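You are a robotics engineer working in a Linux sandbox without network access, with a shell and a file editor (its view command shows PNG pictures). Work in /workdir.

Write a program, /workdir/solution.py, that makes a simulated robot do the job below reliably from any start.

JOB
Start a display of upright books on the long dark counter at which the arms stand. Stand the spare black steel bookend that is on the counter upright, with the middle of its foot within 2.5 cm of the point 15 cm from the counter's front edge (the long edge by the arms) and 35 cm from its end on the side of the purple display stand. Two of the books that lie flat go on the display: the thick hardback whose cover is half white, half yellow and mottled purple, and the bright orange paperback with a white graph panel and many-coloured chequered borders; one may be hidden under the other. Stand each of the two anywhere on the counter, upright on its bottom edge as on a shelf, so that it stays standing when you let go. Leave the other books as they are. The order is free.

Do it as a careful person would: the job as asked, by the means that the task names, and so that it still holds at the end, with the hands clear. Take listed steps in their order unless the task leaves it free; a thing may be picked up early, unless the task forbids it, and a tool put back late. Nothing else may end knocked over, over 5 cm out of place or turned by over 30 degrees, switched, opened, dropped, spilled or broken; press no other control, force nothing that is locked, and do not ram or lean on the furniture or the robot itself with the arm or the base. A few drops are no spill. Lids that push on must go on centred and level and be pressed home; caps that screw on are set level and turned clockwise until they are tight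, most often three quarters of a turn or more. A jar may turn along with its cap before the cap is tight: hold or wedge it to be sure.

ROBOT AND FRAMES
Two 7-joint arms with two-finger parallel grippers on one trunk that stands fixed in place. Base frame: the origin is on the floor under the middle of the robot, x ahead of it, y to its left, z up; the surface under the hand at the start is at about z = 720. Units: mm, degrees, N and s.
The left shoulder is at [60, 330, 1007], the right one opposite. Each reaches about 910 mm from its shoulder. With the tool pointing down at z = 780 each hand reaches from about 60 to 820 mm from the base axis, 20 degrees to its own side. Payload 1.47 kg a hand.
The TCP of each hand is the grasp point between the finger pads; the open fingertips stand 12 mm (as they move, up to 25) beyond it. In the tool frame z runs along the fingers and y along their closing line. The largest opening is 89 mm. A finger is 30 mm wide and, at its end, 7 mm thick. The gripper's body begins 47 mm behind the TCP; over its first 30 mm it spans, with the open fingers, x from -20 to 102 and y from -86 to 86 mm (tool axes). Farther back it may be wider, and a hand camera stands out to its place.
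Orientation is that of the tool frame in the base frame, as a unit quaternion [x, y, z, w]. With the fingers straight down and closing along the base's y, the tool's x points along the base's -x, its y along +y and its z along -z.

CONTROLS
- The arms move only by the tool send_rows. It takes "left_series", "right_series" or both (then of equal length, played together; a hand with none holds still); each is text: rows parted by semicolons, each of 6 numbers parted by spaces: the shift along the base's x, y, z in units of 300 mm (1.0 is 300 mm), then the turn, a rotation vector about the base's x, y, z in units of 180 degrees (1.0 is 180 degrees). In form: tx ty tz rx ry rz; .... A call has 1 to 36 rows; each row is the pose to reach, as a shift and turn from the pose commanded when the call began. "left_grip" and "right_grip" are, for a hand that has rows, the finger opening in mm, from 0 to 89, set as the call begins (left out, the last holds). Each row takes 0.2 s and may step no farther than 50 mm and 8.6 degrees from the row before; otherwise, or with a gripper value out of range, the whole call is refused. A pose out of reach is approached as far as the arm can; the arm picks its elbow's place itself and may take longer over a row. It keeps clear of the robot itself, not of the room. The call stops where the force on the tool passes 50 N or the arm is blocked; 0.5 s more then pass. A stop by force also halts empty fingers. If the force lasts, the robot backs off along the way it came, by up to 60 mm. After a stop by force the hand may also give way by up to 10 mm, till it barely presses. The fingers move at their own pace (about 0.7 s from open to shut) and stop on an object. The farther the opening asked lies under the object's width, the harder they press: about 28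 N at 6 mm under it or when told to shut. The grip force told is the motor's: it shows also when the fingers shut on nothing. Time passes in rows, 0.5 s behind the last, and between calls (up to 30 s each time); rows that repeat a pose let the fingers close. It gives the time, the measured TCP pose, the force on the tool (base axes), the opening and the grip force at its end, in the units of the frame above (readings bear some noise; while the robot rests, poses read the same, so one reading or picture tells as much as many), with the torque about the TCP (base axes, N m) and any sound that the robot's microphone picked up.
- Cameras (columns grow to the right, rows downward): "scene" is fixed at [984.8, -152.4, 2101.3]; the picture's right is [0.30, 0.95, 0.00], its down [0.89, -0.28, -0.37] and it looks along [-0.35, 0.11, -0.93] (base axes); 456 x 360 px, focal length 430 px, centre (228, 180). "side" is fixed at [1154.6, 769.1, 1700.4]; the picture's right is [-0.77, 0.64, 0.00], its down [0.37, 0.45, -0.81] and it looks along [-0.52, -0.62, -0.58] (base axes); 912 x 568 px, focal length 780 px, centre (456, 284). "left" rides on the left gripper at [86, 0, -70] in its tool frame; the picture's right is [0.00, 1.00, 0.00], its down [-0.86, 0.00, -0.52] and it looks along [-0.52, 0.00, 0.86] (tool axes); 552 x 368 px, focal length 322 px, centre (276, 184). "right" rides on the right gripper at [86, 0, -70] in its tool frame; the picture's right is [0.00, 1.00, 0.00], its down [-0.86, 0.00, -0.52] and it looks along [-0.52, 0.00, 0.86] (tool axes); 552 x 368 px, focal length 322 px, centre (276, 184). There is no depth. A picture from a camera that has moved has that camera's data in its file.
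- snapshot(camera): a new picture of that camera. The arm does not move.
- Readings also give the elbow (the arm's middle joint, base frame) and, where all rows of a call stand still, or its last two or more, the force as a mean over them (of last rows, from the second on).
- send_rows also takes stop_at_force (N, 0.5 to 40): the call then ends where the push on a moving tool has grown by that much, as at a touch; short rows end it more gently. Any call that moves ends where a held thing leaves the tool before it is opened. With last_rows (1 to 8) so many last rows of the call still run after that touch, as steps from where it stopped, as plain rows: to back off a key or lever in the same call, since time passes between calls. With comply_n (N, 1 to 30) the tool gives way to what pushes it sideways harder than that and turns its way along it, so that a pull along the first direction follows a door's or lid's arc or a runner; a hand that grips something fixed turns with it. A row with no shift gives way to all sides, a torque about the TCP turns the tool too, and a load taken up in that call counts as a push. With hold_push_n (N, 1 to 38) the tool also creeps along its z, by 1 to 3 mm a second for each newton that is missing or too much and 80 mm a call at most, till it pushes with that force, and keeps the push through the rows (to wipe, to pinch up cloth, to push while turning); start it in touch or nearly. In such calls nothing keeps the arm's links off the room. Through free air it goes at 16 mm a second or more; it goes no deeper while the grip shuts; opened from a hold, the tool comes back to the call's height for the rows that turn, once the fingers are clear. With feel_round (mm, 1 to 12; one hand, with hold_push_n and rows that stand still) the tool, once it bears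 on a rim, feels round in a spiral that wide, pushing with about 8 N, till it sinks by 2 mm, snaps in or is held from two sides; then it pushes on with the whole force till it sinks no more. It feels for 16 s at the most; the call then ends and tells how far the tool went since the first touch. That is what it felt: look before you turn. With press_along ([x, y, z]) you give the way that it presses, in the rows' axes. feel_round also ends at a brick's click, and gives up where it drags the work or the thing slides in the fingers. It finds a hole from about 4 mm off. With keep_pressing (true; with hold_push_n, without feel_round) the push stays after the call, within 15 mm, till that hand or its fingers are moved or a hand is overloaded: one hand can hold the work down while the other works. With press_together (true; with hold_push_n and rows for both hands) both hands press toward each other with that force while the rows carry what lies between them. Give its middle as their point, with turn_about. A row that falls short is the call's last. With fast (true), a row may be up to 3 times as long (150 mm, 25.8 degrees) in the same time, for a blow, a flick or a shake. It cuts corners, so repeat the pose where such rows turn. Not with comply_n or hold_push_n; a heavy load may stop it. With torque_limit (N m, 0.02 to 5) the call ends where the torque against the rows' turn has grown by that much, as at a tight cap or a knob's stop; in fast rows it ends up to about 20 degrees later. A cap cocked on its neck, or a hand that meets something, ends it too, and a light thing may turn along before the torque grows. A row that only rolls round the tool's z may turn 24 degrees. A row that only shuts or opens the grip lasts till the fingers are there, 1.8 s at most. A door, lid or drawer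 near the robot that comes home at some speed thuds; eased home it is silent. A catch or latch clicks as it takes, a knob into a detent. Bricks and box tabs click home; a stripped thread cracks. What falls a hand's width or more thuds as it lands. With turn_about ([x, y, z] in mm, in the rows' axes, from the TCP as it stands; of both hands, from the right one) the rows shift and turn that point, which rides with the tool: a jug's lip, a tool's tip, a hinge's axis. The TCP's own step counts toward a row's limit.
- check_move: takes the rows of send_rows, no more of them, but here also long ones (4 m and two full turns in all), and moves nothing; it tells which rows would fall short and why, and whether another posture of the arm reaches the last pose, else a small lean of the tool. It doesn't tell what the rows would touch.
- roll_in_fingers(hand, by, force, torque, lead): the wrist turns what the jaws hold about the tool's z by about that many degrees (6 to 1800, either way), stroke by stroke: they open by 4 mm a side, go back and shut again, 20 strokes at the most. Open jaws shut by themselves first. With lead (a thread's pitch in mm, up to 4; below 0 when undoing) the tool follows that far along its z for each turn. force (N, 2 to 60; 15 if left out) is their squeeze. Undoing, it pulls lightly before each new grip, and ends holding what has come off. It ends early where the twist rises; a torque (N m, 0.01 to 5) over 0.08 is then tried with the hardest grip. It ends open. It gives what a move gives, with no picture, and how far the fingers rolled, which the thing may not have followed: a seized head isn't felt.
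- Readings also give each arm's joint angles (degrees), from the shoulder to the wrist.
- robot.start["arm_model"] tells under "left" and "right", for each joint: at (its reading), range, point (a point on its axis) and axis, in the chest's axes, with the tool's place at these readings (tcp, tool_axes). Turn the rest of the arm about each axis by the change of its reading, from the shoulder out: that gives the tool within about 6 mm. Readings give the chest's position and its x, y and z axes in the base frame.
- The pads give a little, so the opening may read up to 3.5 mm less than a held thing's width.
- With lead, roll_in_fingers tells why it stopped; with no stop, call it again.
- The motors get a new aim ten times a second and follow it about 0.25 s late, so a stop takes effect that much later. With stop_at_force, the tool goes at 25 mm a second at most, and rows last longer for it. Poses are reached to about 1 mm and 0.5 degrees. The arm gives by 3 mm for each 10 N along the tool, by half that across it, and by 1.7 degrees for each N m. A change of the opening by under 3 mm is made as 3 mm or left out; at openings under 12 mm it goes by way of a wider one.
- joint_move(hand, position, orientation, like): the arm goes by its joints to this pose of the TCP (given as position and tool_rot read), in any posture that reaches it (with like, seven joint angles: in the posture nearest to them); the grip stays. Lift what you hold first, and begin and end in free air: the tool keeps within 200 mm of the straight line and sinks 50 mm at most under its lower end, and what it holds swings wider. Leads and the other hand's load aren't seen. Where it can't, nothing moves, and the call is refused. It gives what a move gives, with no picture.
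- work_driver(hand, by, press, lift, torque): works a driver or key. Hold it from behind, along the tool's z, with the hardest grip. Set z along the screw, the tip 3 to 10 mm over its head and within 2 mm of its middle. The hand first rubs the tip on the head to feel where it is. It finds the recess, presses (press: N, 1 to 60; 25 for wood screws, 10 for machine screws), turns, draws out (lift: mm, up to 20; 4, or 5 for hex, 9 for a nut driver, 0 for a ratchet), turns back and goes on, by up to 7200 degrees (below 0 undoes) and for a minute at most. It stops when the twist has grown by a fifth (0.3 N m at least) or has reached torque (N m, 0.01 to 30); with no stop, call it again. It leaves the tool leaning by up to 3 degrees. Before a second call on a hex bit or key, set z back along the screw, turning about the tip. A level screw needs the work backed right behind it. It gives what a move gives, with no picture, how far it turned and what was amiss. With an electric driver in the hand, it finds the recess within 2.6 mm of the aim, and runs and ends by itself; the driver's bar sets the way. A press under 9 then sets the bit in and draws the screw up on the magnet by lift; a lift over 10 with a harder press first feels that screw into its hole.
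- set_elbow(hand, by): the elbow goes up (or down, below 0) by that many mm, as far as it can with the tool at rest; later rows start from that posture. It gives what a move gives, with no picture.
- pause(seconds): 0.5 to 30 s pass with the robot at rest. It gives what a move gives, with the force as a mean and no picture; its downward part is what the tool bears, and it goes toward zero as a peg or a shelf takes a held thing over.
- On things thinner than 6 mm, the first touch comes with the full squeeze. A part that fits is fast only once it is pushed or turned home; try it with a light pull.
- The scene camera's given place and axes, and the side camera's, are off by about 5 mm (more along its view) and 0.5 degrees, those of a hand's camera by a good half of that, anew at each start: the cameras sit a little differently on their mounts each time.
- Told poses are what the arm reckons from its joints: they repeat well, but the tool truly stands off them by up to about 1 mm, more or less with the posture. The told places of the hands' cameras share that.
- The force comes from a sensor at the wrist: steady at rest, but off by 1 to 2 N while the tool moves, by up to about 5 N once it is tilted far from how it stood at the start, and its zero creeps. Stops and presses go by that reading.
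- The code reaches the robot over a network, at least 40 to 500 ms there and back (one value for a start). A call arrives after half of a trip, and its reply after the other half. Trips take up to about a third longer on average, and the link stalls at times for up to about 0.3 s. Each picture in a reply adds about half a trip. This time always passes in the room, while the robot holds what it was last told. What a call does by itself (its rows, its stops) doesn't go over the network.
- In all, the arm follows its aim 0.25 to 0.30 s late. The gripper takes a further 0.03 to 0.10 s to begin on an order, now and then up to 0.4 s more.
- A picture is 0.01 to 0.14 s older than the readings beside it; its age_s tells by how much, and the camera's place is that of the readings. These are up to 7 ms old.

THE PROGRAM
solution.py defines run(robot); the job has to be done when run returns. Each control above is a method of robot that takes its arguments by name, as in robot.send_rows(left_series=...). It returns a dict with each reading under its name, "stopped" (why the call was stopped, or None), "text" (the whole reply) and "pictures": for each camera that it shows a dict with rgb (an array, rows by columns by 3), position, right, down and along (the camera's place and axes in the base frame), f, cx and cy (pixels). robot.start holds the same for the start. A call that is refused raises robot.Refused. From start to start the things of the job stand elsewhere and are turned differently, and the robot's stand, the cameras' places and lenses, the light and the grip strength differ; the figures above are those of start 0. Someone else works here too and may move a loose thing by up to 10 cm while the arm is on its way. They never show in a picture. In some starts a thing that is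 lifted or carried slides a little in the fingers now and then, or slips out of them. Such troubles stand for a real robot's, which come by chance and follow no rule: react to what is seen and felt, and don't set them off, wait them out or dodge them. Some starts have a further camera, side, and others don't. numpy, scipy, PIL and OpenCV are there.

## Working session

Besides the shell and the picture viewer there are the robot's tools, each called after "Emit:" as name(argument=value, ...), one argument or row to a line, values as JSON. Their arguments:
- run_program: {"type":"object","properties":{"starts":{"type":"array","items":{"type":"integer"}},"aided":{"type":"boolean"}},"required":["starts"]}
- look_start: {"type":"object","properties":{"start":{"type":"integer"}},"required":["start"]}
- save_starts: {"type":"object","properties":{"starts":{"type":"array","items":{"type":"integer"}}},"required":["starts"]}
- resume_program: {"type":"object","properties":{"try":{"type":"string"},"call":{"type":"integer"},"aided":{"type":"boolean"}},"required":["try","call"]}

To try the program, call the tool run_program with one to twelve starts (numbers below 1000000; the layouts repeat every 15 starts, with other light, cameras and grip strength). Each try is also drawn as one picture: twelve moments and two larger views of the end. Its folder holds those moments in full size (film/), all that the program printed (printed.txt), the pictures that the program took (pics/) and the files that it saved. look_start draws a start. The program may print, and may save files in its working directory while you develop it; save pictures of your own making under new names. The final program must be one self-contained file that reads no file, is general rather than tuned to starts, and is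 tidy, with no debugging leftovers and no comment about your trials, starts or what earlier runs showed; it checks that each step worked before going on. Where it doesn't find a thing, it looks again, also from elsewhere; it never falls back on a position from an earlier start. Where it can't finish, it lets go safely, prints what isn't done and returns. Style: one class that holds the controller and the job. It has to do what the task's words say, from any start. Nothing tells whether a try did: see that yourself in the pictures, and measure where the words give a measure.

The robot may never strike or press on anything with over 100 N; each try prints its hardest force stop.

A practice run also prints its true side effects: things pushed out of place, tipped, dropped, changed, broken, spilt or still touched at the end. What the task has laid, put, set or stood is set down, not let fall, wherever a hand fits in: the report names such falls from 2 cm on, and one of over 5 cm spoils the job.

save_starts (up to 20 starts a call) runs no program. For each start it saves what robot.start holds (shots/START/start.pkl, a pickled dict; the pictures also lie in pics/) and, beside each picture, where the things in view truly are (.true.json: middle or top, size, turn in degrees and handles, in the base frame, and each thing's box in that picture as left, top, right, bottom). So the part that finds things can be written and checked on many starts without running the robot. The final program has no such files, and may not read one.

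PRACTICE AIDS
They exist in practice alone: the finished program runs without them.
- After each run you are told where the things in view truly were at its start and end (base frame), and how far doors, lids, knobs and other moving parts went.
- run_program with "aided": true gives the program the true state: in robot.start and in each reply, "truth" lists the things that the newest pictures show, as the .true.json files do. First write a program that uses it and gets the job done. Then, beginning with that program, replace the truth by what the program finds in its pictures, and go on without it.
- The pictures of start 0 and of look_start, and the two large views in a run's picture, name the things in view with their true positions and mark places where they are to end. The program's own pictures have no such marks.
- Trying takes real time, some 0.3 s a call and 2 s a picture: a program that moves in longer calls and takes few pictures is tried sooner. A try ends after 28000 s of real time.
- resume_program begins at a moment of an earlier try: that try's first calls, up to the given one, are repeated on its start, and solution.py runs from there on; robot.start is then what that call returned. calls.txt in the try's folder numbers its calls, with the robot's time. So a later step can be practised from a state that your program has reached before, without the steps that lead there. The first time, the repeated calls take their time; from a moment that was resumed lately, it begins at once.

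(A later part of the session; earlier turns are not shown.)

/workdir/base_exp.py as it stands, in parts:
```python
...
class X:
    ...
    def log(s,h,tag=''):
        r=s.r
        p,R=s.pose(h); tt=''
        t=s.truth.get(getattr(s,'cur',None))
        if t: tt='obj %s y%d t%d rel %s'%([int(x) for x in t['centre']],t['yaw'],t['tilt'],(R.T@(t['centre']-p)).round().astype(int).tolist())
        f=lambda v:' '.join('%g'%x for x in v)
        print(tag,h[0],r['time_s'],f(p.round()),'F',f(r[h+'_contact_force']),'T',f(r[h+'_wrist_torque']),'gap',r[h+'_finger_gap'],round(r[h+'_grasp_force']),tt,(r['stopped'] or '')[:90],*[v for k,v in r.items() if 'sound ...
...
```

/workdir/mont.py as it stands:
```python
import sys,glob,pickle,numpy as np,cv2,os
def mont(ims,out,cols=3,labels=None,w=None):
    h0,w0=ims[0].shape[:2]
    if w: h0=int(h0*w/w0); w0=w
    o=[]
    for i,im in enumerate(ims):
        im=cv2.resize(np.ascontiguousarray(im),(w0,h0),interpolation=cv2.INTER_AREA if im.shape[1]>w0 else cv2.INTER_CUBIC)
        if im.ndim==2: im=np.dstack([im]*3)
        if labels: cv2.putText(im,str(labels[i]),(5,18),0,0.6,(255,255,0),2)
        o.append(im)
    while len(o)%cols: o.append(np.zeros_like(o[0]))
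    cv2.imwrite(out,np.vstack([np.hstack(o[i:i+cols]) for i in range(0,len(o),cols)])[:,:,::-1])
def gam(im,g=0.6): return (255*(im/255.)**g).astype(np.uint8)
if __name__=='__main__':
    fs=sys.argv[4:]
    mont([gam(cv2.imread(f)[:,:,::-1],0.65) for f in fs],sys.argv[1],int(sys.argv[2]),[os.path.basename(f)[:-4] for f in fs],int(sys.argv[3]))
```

View /workdir/v/a.png

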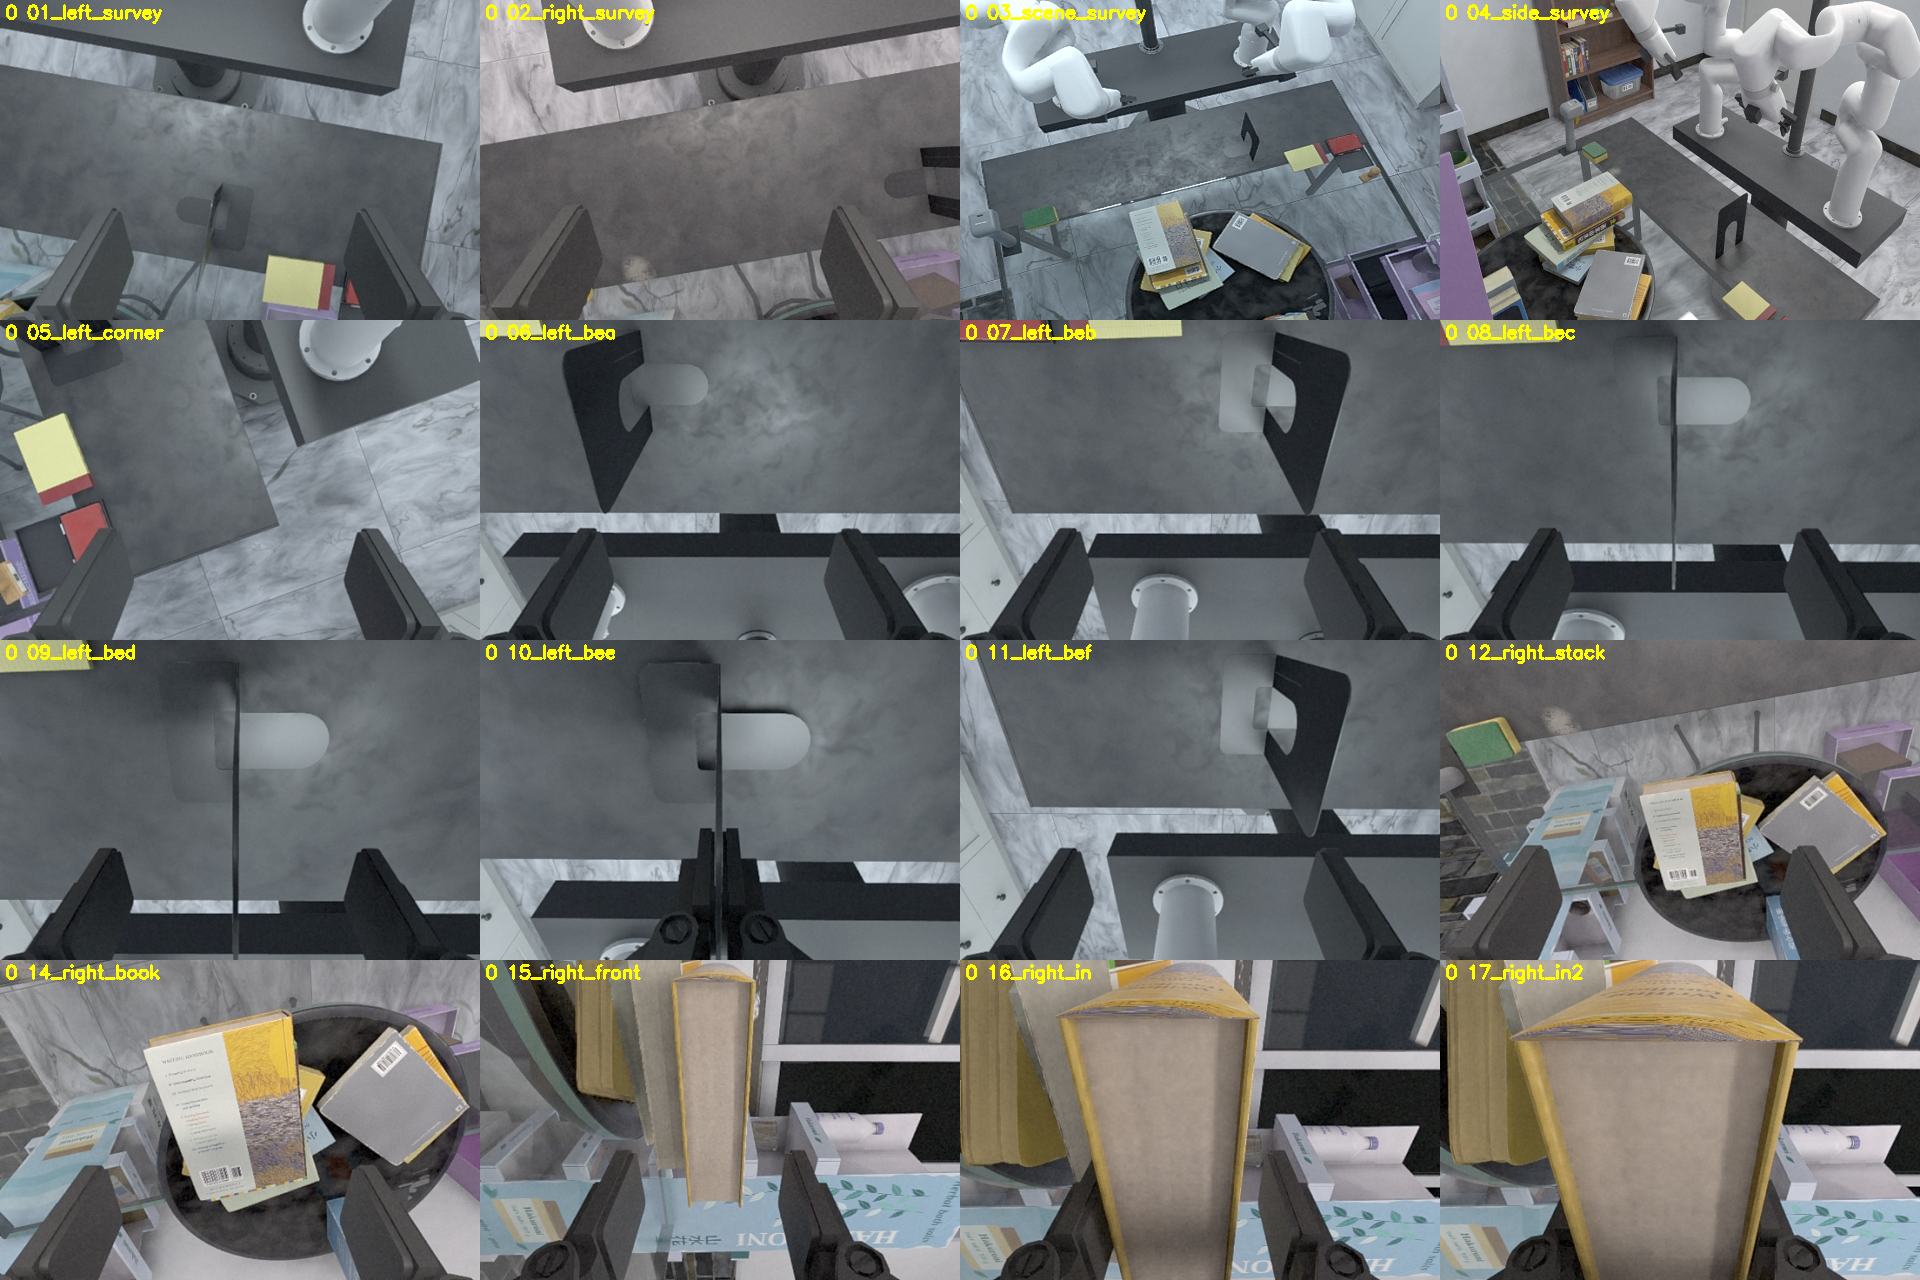

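View /workdir/v/b.png

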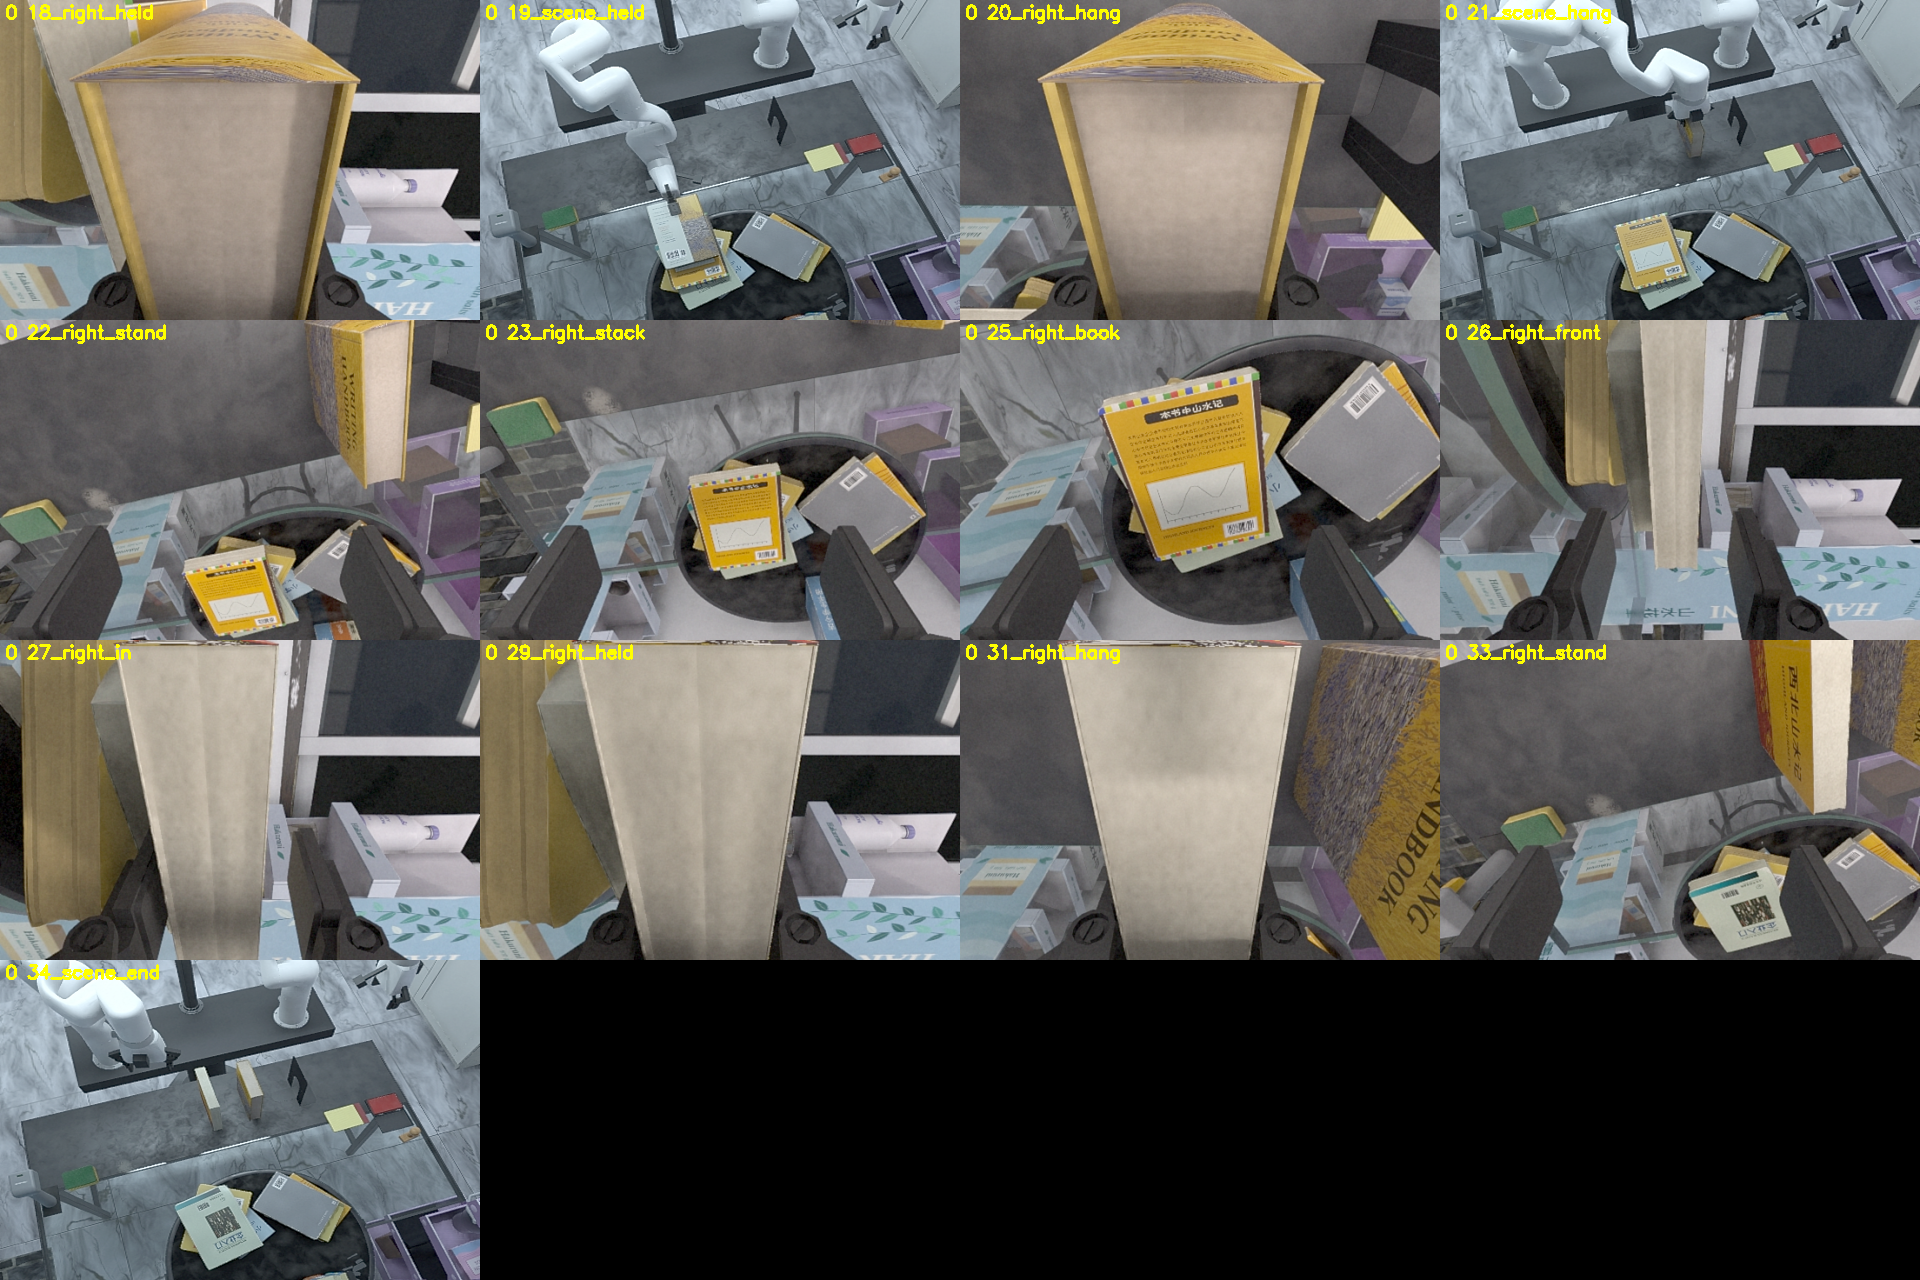

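```bash
cd /workdir && cat > vis.py <<'EOF'
import numpy as np, cv2
from scipy.spatial.transform import Rotation
COUNTER_Z=720.
X,Y,Z=np.eye(3)
def turn(axis,deg): return Rotation.from_rotvec(np.multiply.outer(deg,axis),degrees=True).as_matrix()
def prep(picture,camera):
    view={k:np.asarray(picture[k],float) for k in ('position','f','cx','cy')}
    view['axes']=np.array([picture[k] for k in ('right','down','along')],float).T
    rgb=cv2.GaussianBlur(picture['rgb'].astype('f4'),(0,0),0.8)
    if camera in ('left','right'):
        v,u=np.indices(rgb.shape[:2])
        rgb[(v-view['cy']>0.12*view['f'])&(abs(u-view['cx'])>0.32*view['f'])]=np.nan
    view['rgb']=rgb
    view['grey']=np.log(rgb.mean(2)+8)
    return view
def sample(view,layer,points):
    d=((points-view['position'])@view['axes']).astype('f4')
    k=np.float32(view['f'])/np.maximum(d[...,2],1)
    return cv2.remap(view[layer],d[...,0]*k+np.float32(view['cx']-.5),d[...,1]*k+np.float32(view['cy']-.5),cv2.INTER_LINEAR,borderMode=cv2.BORDER_CONSTANT,borderValue=(np.nan,)*3)
def find_edge(views,origin,outward,offsets,along,angles):
    best=(-1,None,None)
    for a in angles:
        n=turn(Z,a)@outward
        pts=origin+offsets[:,None,None]*n+along[:,None]*np.cross(Z,n)
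        steps=np.hstack([np.clip(sample(v,'grey',pts+5*n)-sample(v,'grey',pts-5*n),-.4,.4) for v in views])
        seen=np.isfinite(steps).sum(1)
        score=np.nansum(steps,1)/np.maximum(seen,len(along)*.7)
        score=cv2.GaussianBlur(score[:,None],(1,0),sigmaX=0,sigmaY=2)[:,0]
        i=score.argmax()
        if score[i]>best[0]: best=(score[i],origin+offsets[i]*n,n)
    return best
EOF
cat > t_edge.py <<'EOF'
from vis import *
import pickle,glob,time
np.set_printoptions(precision=2,suppress=True,linewidth=200)
def L(d,pat,k=0):
    f=sorted(glob.glob(d+'/snap_*'+pat+'.pkl'))[k]; p,t,r=pickle.load(open(f,'rb')); return prep(p,f.split('_')[-2]),t,r
if __name__=='__main__':
  for d in sorted(glob.glob('runs/005_*')):
    l,t,_=L(d,'left_survey'); r=L(d,'right_survey')[0]; c=L(d,'left_corner')[0]
    tc=np.array(t['table top']['top']); t0=time.time()
    s,p,n=find_edge([l,r],np.array([0,0,720.]),-X,np.arange(-450,-120,1.5),np.arange(-500,500,8.),np.arange(-10,10.1,.25))
    out=[]
    for vs in ([l],[c],[l,c]):
        s2,p2,n2=find_edge(vs,p,np.cross(n,Z),np.arange(250,900,1.5),np.arange(-240,-10,4.),[0])
        out+=[s2,*(p2[:2]-(tc[:2]+[-352.5,615]))]
    print(d[5:],tc,'front %.2f %.1f ang %.2f'%(s,p[0]-(tc[0]-352.5),np.degrees(np.arctan2(-n[1],-n[0]))),np.array(out),round(time.time()-t0,1))
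EOF
python t_edge.py
```

```text
005_start0 [597. -50. 720.] front 0.30 -91.5 ang -0.25 [  0.19 -88.99   9.83   0.24 -88.98  11.33   0.22 -88.98  11.33] 0.2
005_start1 [ 597. -100.  720.] front 0.33 -90.0 ang -0.00 [  0.22 -90.     5.     0.21 -90.     8.     0.2  -90.     8.  ] 0.2
005_start10 [597.   0. 720.] front 0.32 -87.0 ang 0.25 [  0.2  -89.73  10.68   0.28 -89.74  12.18   0.27 -89.74  12.18] 0.2
005_start12 [647.   0. 720.] front 0.26 -134.0 ang 0.25 [   0.15 -135.91 -176.8     0.21 -136.74   12.19    0.15 -136.74   12.19] 0.2
005_start14 [ 597. -100.  720.] front 0.33 -88.5 ang -0.00 [  0.23 -88.5    6.5    0.22 -88.5   11.     0.21 -88.5    9.5 ] 0.3
005_start2 [ 597. -100.  720.] front 0.34 -88.5 ang -0.00 [  0.22 -88.5   11.     0.23 -88.5   12.5    0.22 -88.5   12.5 ] 0.3
005_start3 [ 597. -100.  720.] front 0.30 -90.0 ang -0.50 [  0.22 -85.43   8.13   0.22 -85.4   11.13   0.21 -85.4   11.13] 0.3
005_start4 [547. -50. 720.] front 0.35 -41.5 ang -0.25 [  0.32 -38.98  12.83   0.33 -38.99   9.83   0.31 -38.98  11.33] 0.3
005_start6 [647.   0. 720.] front 0.34 -137.0 ang -0.00 [   0.09 -137.     10.      0.21 -137.      8.5     0.16 -137.      8.5 ] 0.2
005_start7 [597.   0. 720.] front 0.35 -91.5 ang 0.25 [  0.19 -94.22   7.66   0.28 -94.22   9.16   0.24 -94.22   7.66] 0.2
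005_start8 [547. -50. 720.] front 0.33 -37.0 ang -0.50 [  0.32 -32.01   6.1    0.32 -31.94  13.6    0.26 -31.96  12.1 ] 0.2
005_start9 [ 547. -100.  720.] front 0.35 -41.5 ang -0.25 [  0.33 -39.21   8.83   0.32 -39.22   7.33   0.32 -39.22   7.33] 0.2
```

```bash
cd /workdir && cat > t2.py <<'EOF'
from t_edge import *
from mont import *
ims=[]
for s in (0,4,12):
  d='runs/005_start%d'%s
  for tag in ('left_survey','left_corner'):
    v,t,_=L(d,tag); tc=np.array(t['table top']['top']); c=tc+[-352.5,615,0]
    a,b=np.meshgrid(np.arange(-150,60,1/3),np.arange(-110,100,1/3))
    im=sample(v,'rgb',c+a[...,None]*Y+b[...,None]*X)
    im=gam(np.nan_to_num(im)).copy(); cv2.drawMarker(im,(450,330),(255,0,0),0,60,1); ims.append(im)
mont(ims,'v/a.png',3)
print(t['table top'])
EOF
python t2.py; ls start0 start0/pics; cat start0/pics/000_scene.json | head -c 1500; ls shots/0 shots/0/pics
```

```text
{'name': 'table top', 'top': [647.0, 0.0, 720.0], 'size': [1230.0, 705.0], 'yaw': -90.0}
start0:
pics

start0/pics:
000_left.json
000_left.png
000_right.json
000_right.png
000_scene.json
000_scene.png
000_side.json
000_side.png
{"position": [984.8, -152.4, 2101.3], "right": [0.3012, 0.9536, 0.0], "down": [0.8856, -0.2797, -0.3707], "along": [-0.3535, 0.1116, -0.9288], "f": 429.6, "cx": 228.0, "cy": 180.0, "age_s": 0.081}shots/0:
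pics
start.pkl

shots/0/pics:
000_left.json
000_left.png
000_left.true.json
000_right.json
000_right.png
000_right.true.json
000_scene.json
000_scene.png
000_scene.true.json
000_side.json
000_side.png
000_side.true.json
```

View /workdir/v/a.png

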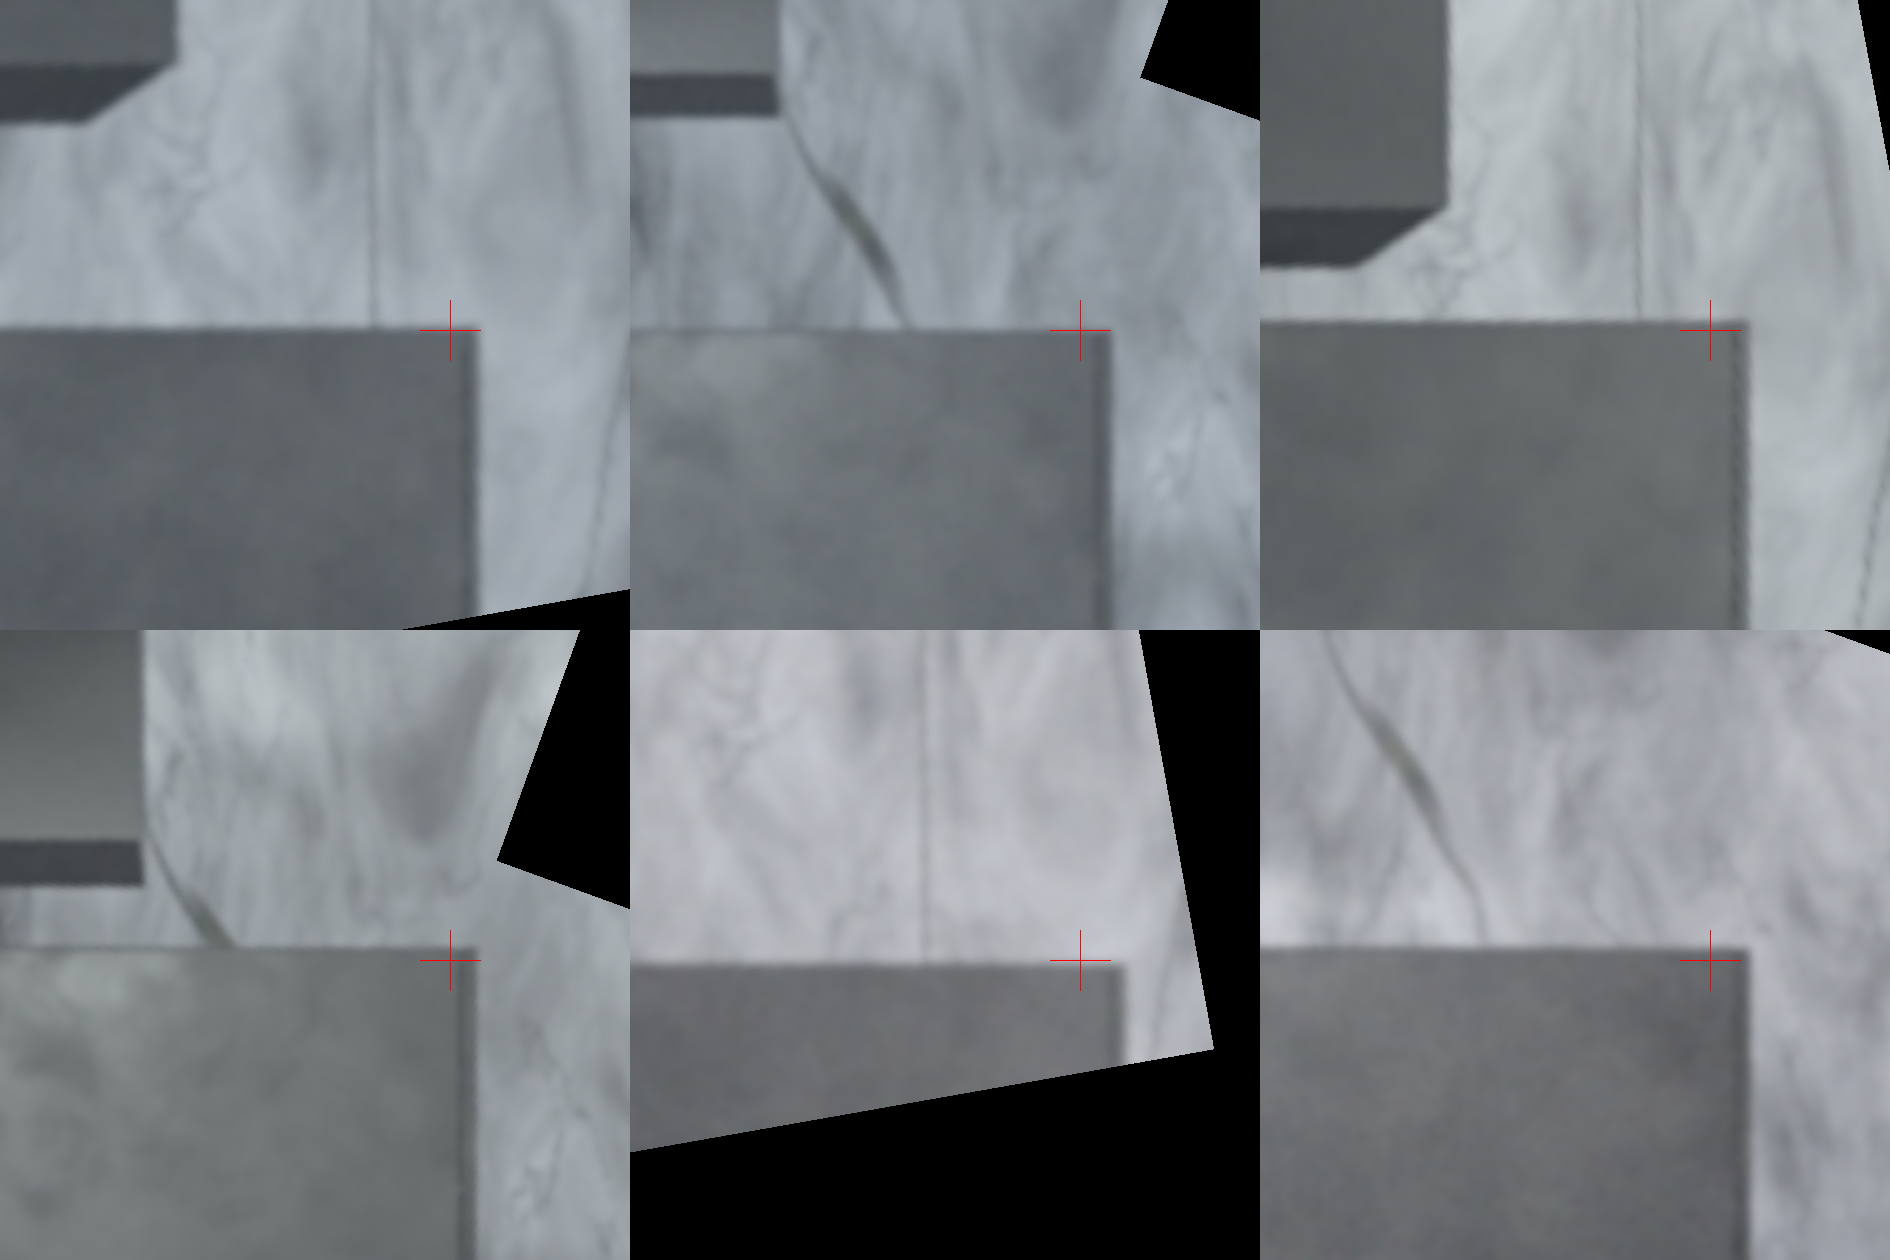

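View /workdir/start0/pics/000_side.png

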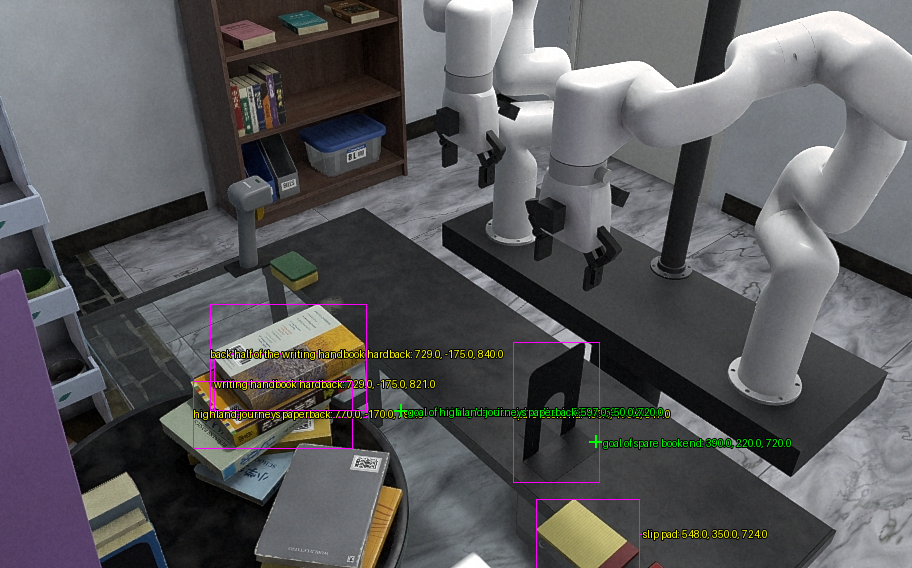

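```bash
cd /workdir && python - <<'EOF'
s=open('vis.py').read()
s=s[:s.index('def find_edge')]
s+='''
def find_edge(views,origin,outward,offsets,along,angles,plain):
    best=(-1,None,None)
    for a in angles:
        n=turn(Z,a)@outward
        pts=origin+offsets[:,None,None]*n+along[:,None]*np.cross(Z,n)
        steps=np.hstack([np.clip(sample(v,'grey',pts+4*n)-sample(v,'grey',pts-4*n),-.4,.4) for v in views])
        step=np.nansum(steps,1)/np.maximum(np.isfinite(steps).sum(1),len(along)*.7)
        step=gaussian_filter1d(step,2)
        score=step-np.array([abs(step[(offsets<o-18)&(offsets>o-plain)]).max(initial=0) for o in offsets])
        i=score.argmax()
        if score[i]>best[0]: best=(score[i],origin+offsets[i]*n,n)
    return best
from scipy.ndimage import gaussian_filter1d
def plate_outline():
    rows=[(s*62,h,s,0) for s in (-1,1) for h in range(12,180,18)]
    rows+=[(u,195,0,1) for u in range(-45,46,15)]
    rows+=[(s*26,h,-s,0) for s in (-1,1) for h in range(12,90,18)]
    rows+=[(26*np.cos(a),87+26*np.sin(a),-np.cos(a),-np.sin(a)) for a in np.radians([30,60,90,120,150])]
    rows+=[(u,1,0,-1) for u in (-52,-36,36,52)]
    return np.array(rows,float)
PLATE=plate_outline()
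def plate_score(views,xy,angle,margin):
    w=turn(Z,angle)@X
    base=np.c_[xy,np.full(len(xy),COUNTER_Z)].astype('f4')[:,None]
    total=0
    for v in views:
        g=[sample(v,'grey',base+(np.outer(PLATE[:,0]+m*PLATE[:,2],w)+np.outer(PLATE[:,1]+m*PLATE[:,3],Z)).astype('f4')) for m in (margin,-margin)]
        total=total+np.nan_to_num(np.clip(g[0]-g[1],-.3,.3)).mean(1)/.3
    return total/len(views)
def grid(xs,ys): return np.stack(np.meshgrid(xs,ys),-1).reshape(-1,2)
def best_plate(views,places,angles,margin):
    scores=np.array([plate_score(views,places,a,margin) for a in angles])
    i,j=np.unravel_index(scores.argmax(),scores.shape)
    return scores[i,j],places[j],angles[i]
def find_plate(views,places):
    score,xy,angle=best_plate(views,places,np.arange(0,180,10.),9)
    for step,margin in ((2,5),(.7,2.5)):
        r=np.arange(-5,6)*step
        score,xy,angle=best_plate(views,xy+grid(r,r),angle+r,margin)
    return score,xy,angle
def foot_outline():
    rows=[(s*26,n,s,0) for s in (-1,1) for n in range(6,54,6)]
    rows+=[(26*np.cos(a),53+26*np.sin(a),np.cos(a),np.sin(a)) for a in np.radians(range(0,181,15))]
    rows+=[(s*62,-n,s,0) for s in (-1,1) for n in range(6,54,6)]
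    rows+=[(u,-61,0,-1) for u in range(-48,49,6)]
    return np.array(rows,float)
FOOT=foot_outline()
def foot_score(views,xy,angle):
    w,n,_=turn(Z,angle).T
    r=np.arange(-3,3.1,1)
    base=np.c_[xy+grid(r,r),np.full(len(r)**2,COUNTER_Z+2)][:,None]
    total=0
    for v in views:
        g=[sample(v,'grey',base+np.outer(FOOT[:,0]+m*FOOT[:,2],w)+np.outer(FOOT[:,1]+m*FOOT[:,3],n)) for m in (2,-2)]
        total+=np.nan_to_num(np.minimum(abs(g[0]-g[1]),.12)).mean(1).max()
    return total/len(views)/.12
'''
open('vis.py','w').write(s)
EOF
cat > t_be.py <<'EOF'
from t_edge import *
def err(res,t):
    s,xy,a=res; b=t['spare bookend']; n=turn(Z,b['yaw'])@X; w=np.cross(Z,n); d=np.r_[xy-b['centre'][:2],0]
    return '%.2f (%5.1f %5.1f %5.1f)'%(s,d@n,d@w,(a-b['yaw']-90+90)%180-90)
for d in sorted(glob.glob('runs/005_*')):
    l,t,_=L(d,'left_survey'); r=L(d,'right_survey')[0]; c=L(d,'left_corner')[0]; sc=L(d,'scene_survey')[0]; sd=L(d,'side_survey')[0]
    tc=np.array(t['table top']['top']); t0=time.time()
    s,p,n=find_edge([l,r],np.array([0,0,720.]),-X,np.arange(-600,-120,1.5),np.arange(-500,500,8.),np.arange(-10,10.1,.25),150)
    s2,p2,n2=find_edge([c],p,np.cross(n,Z),np.arange(200,900,1.5),np.arange(-240,-10,4.),[0],60)
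    print(d[5:],'front %.2f end %.2f'%(s,s2),p2[:2]-(tc[:2]+[-352.5,625]))
    pl=grid(np.arange(p[0]+30,p[0]+380,8),np.arange(p2[1]-1200,p2[1]-30,8))
    t0=time.time(); o=[err(find_plate(vs,pl),t) for vs in ([l,r,sc,sd,c],[l,r,sc,c],[l,r],[sc])]; print('   ',*o,round(time.time()-t0,1))
    for k in range(len(glob.glob(d+'/*_bea.pkl'))):
        a,t,_=L(d,'_bea',k); b,t2,_=L(d,'_beb',k); q=np.arange(-120,121,8); c0=np.array(t['spare bookend']['centre'][:2])
        res=find_plate([a,b],c0+grid(q,q)); ang=t['spare bookend']['yaw']-90; ang=res[2]+180*round((ang-res[2])/180)
        print('    close',err(res,t2),err(find_plate([a],c0+grid(q,q)),t),err(find_plate([b],c0+grid(q,q)),t2),'empty %.2f'%find_plate([a,b],c0+[0,-260]+grid(q,q))[0],'foot %.2f vs %.2f'%(foot_score([a,b],res[1],ang),foot_score([a,b],res[1],ang+180)))
EOF
python t_be.py
```

```text
005_start0 front 0.06 end 0.32 [-3.48  1.95]
    0.51 ( -8.0   0.5   0.0) 0.40 ( -8.7  -0.9   0.0) 0.35 ( -8.0  -2.0   0.0) 0.85 ( -8.0   7.3   0.0) 4.7
    close 1.00 ( -9.4   1.3  -0.7) 1.00 ( -9.3   1.4  -1.3) 1.00 ( -9.4   0.6  -0.7) empty 0.06 foot 0.69 vs 0.41
005_start1 front 0.06 end 0.31 [-3.  -2.5]
    0.42 (-12.3  -0.2  -2.4) 0.51 ( -9.9  -0.2   0.3) 0.60 ( -9.9  -0.3   0.3) 0.98 ( -7.0  -7.1  -0.3) 4.7
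    close 0.99 ( -5.2  -4.2   0.3) 1.00 ( -4.6  -2.6   0.3) 0.99 ( -4.9  -4.9   1.0) empty 0.15 foot 0.63 vs 0.38
005_start10 front 0.07 end 0.01 [ 355.5 -356. ]
    0.14 (-389.4 -85.4  -1.8) 0.14 (-522.0 110.6 -63.5) 0.07 (-277.9 -228.6  56.4) 0.56 (-522.0 110.6 -63.5) 3.8
    close 0.88 ( -8.7  -0.6   0.3) 0.84 ( -8.6  -1.3  -0.3) 0.99 ( -7.3   0.2   0.3) empty 0.01 foot 0.66 vs 0.42
005_start12 front 0.10 end 0.31 [6.75 4.19]
    0.49 ( -9.8  -0.8  -0.7) 0.49 ( -8.0  -0.0  -2.0) 0.42 (-12.0   0.2   0.0) 0.60 ( -3.3   5.6   0.6) 4.8
    close 0.96 ( -3.5   1.4   0.0) 1.00 ( -4.3   1.5  -0.7) 0.93 ( -3.5   1.4   0.0) empty 0.25 foot 0.71 vs 0.45
    close 0.99 ( -4.1   0.7   0.0) 1.00 ( -4.2   1.4  -0.7) 0.99 ( -3.5   1.5   0.0) empty 0.10 foot 0.72 vs 0.43
005_start14 front 0.10 end 0.31 [-3.   0.5]
    0.21 ( -7.3  11.3   6.3) 0.24 (-14.3  10.3   1.5) 0.40 ( -5.9   2.4  -0.3) 1.00 (-24.0   5.5   0.5) 4.6
    close 0.82 (-10.0  -0.4  -1.7) 0.99 (-11.4  -0.5  -0.3) 0.89 ( -8.2  -1.5  -0.3) empty 0.10 foot 0.65 vs 0.41
    close 0.95 ( -4.7  -0.1  -0.6) 0.95 ( -4.7   0.1   0.0) 0.97 ( -4.0  -1.3   0.1) empty 0.09 foot 0.65 vs 0.35
005_start2 front 0.08 end 0.31 [-3.  2.]
    0.48 ( -8.2   0.7   1.0) 0.40 ( -7.7  -0.8   1.0) 0.39 ( -7.8  -2.1   1.0) 0.92 (-18.4  15.3   1.6) 5.5
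    close 0.84 ( -6.3  -2.0   0.3) 0.93 ( -4.1  -0.3  -0.3) 1.00 ( -6.9  -1.3  -0.4) empty 0.09 foot 0.69 vs 0.37
005_start3 front 0.05 end 0.02 [ 356.92 -201.62]
    0.15 (504.8 101.6  56.0) 0.14 (499.2  83.6 -64.5) 0.06 ( 86.0 304.2 -64.6) 0.58 (499.2  83.6 -64.5) 5.2
    close 0.99 ( -8.5   0.6  -0.7) 1.00 ( -8.1   2.6  -0.7) 0.99 ( -8.9  -1.3   0.0) empty 0.12 foot 0.68 vs 0.44
005_start4 front 0.12 end 0.32 [-2.99 -0.83]
    0.57 ( -8.8  -4.5   1.4) 0.55 ( -7.5  -3.9   1.4) 0.75 (  0.5   0.9   1.4) 0.90 ( -5.0  -8.9   0.0) 5.3
    close 0.97 ( -6.0   1.3  -0.7) 1.00 ( -5.2   2.5  -1.4) 0.96 ( -6.3   4.9   0.0) empty 0.08 foot 0.66 vs 0.35
005_start6 front 0.07 end 0.31 [-2.  -0.5]
    0.20 ( -8.5   2.9   0.3) 0.25 ( -8.5   2.9   0.3) 0.52 ( -8.5   2.9   0.3) 0.32 (296.9 -399.3  33.7) 5.1
    close 0.91 ( -7.0   1.2  -0.3) 0.99 ( -5.8   1.9  -0.3) 0.95 ( -7.2   0.3   0.3) empty 0.13 foot 0.74 vs 0.53
005_start7 front 0.08 end 0.32 [-7.22 -0.96]
    0.33 ( -4.5  -5.7  -1.7) 0.39 (-12.7  -8.6  -1.5) 0.37 ( -4.8  -3.1  -1.7) 1.00 ( -9.2  -6.3  -1.6) 5.9
    close 0.93 (-11.3   0.4  -0.3) 0.99 (-12.7  -0.1   0.3) 0.97 (-10.8   0.7  -0.3) empty 0.08 foot 0.55 vs 0.36
005_start8 front 0.11 end 0.32 [1.53 3.65]
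    0.49 ( -6.1  -2.0  -0.5) 0.41 ( -5.2   0.2  -0.3) 0.47 ( -6.1  -1.4   4.5) 0.84 ( -0.7  16.3   0.4) 5.6
    close 1.00 ( -4.8   3.1   0.3) 1.00 ( -4.8   3.1   0.3) 1.00 ( -5.0   3.8  -0.4) empty 0.07 foot 0.79 vs 0.49
005_start9 front 0.11 end 0.31 [-3.22 -3.33]
    0.52 (-11.5   2.4  -3.4) 0.63 (-13.1   2.6   0.7) 0.99 (-12.3   0.4   0.0) 0.98 ( -4.7  11.4   1.2) 5.7
    close 0.81 ( -5.9  -2.1  -1.4) 0.94 ( -5.4   1.8  -0.7) 1.00 ( -9.5   0.2   0.0) empty 0.14 foot 0.72 vs 0.52
```

```bash
cd /workdir && cat > t2.py <<'EOF'
from t_edge import *
from mont import *
ims=[]
for s in (0,3,10,4,12,9):
  d='runs/005_start%d'%s
  for tag in ('right_survey','left_survey','left_corner'):
    v,t,_=L(d,tag); tc=np.array(t['table top']['top'])
    a,b=np.meshgrid(np.arange(-700,800,2.),np.arange(0,750,2.))
    im=sample(v,'rgb',720*Z+a[...,None]*Y+b[...,None]*X)
    im=gam(np.nan_to_num(im)).copy(); ims.append(im)
mont(ims,'v/a.png',3,w=620)
EOF
python t2.py
```

```text
(no output)
```

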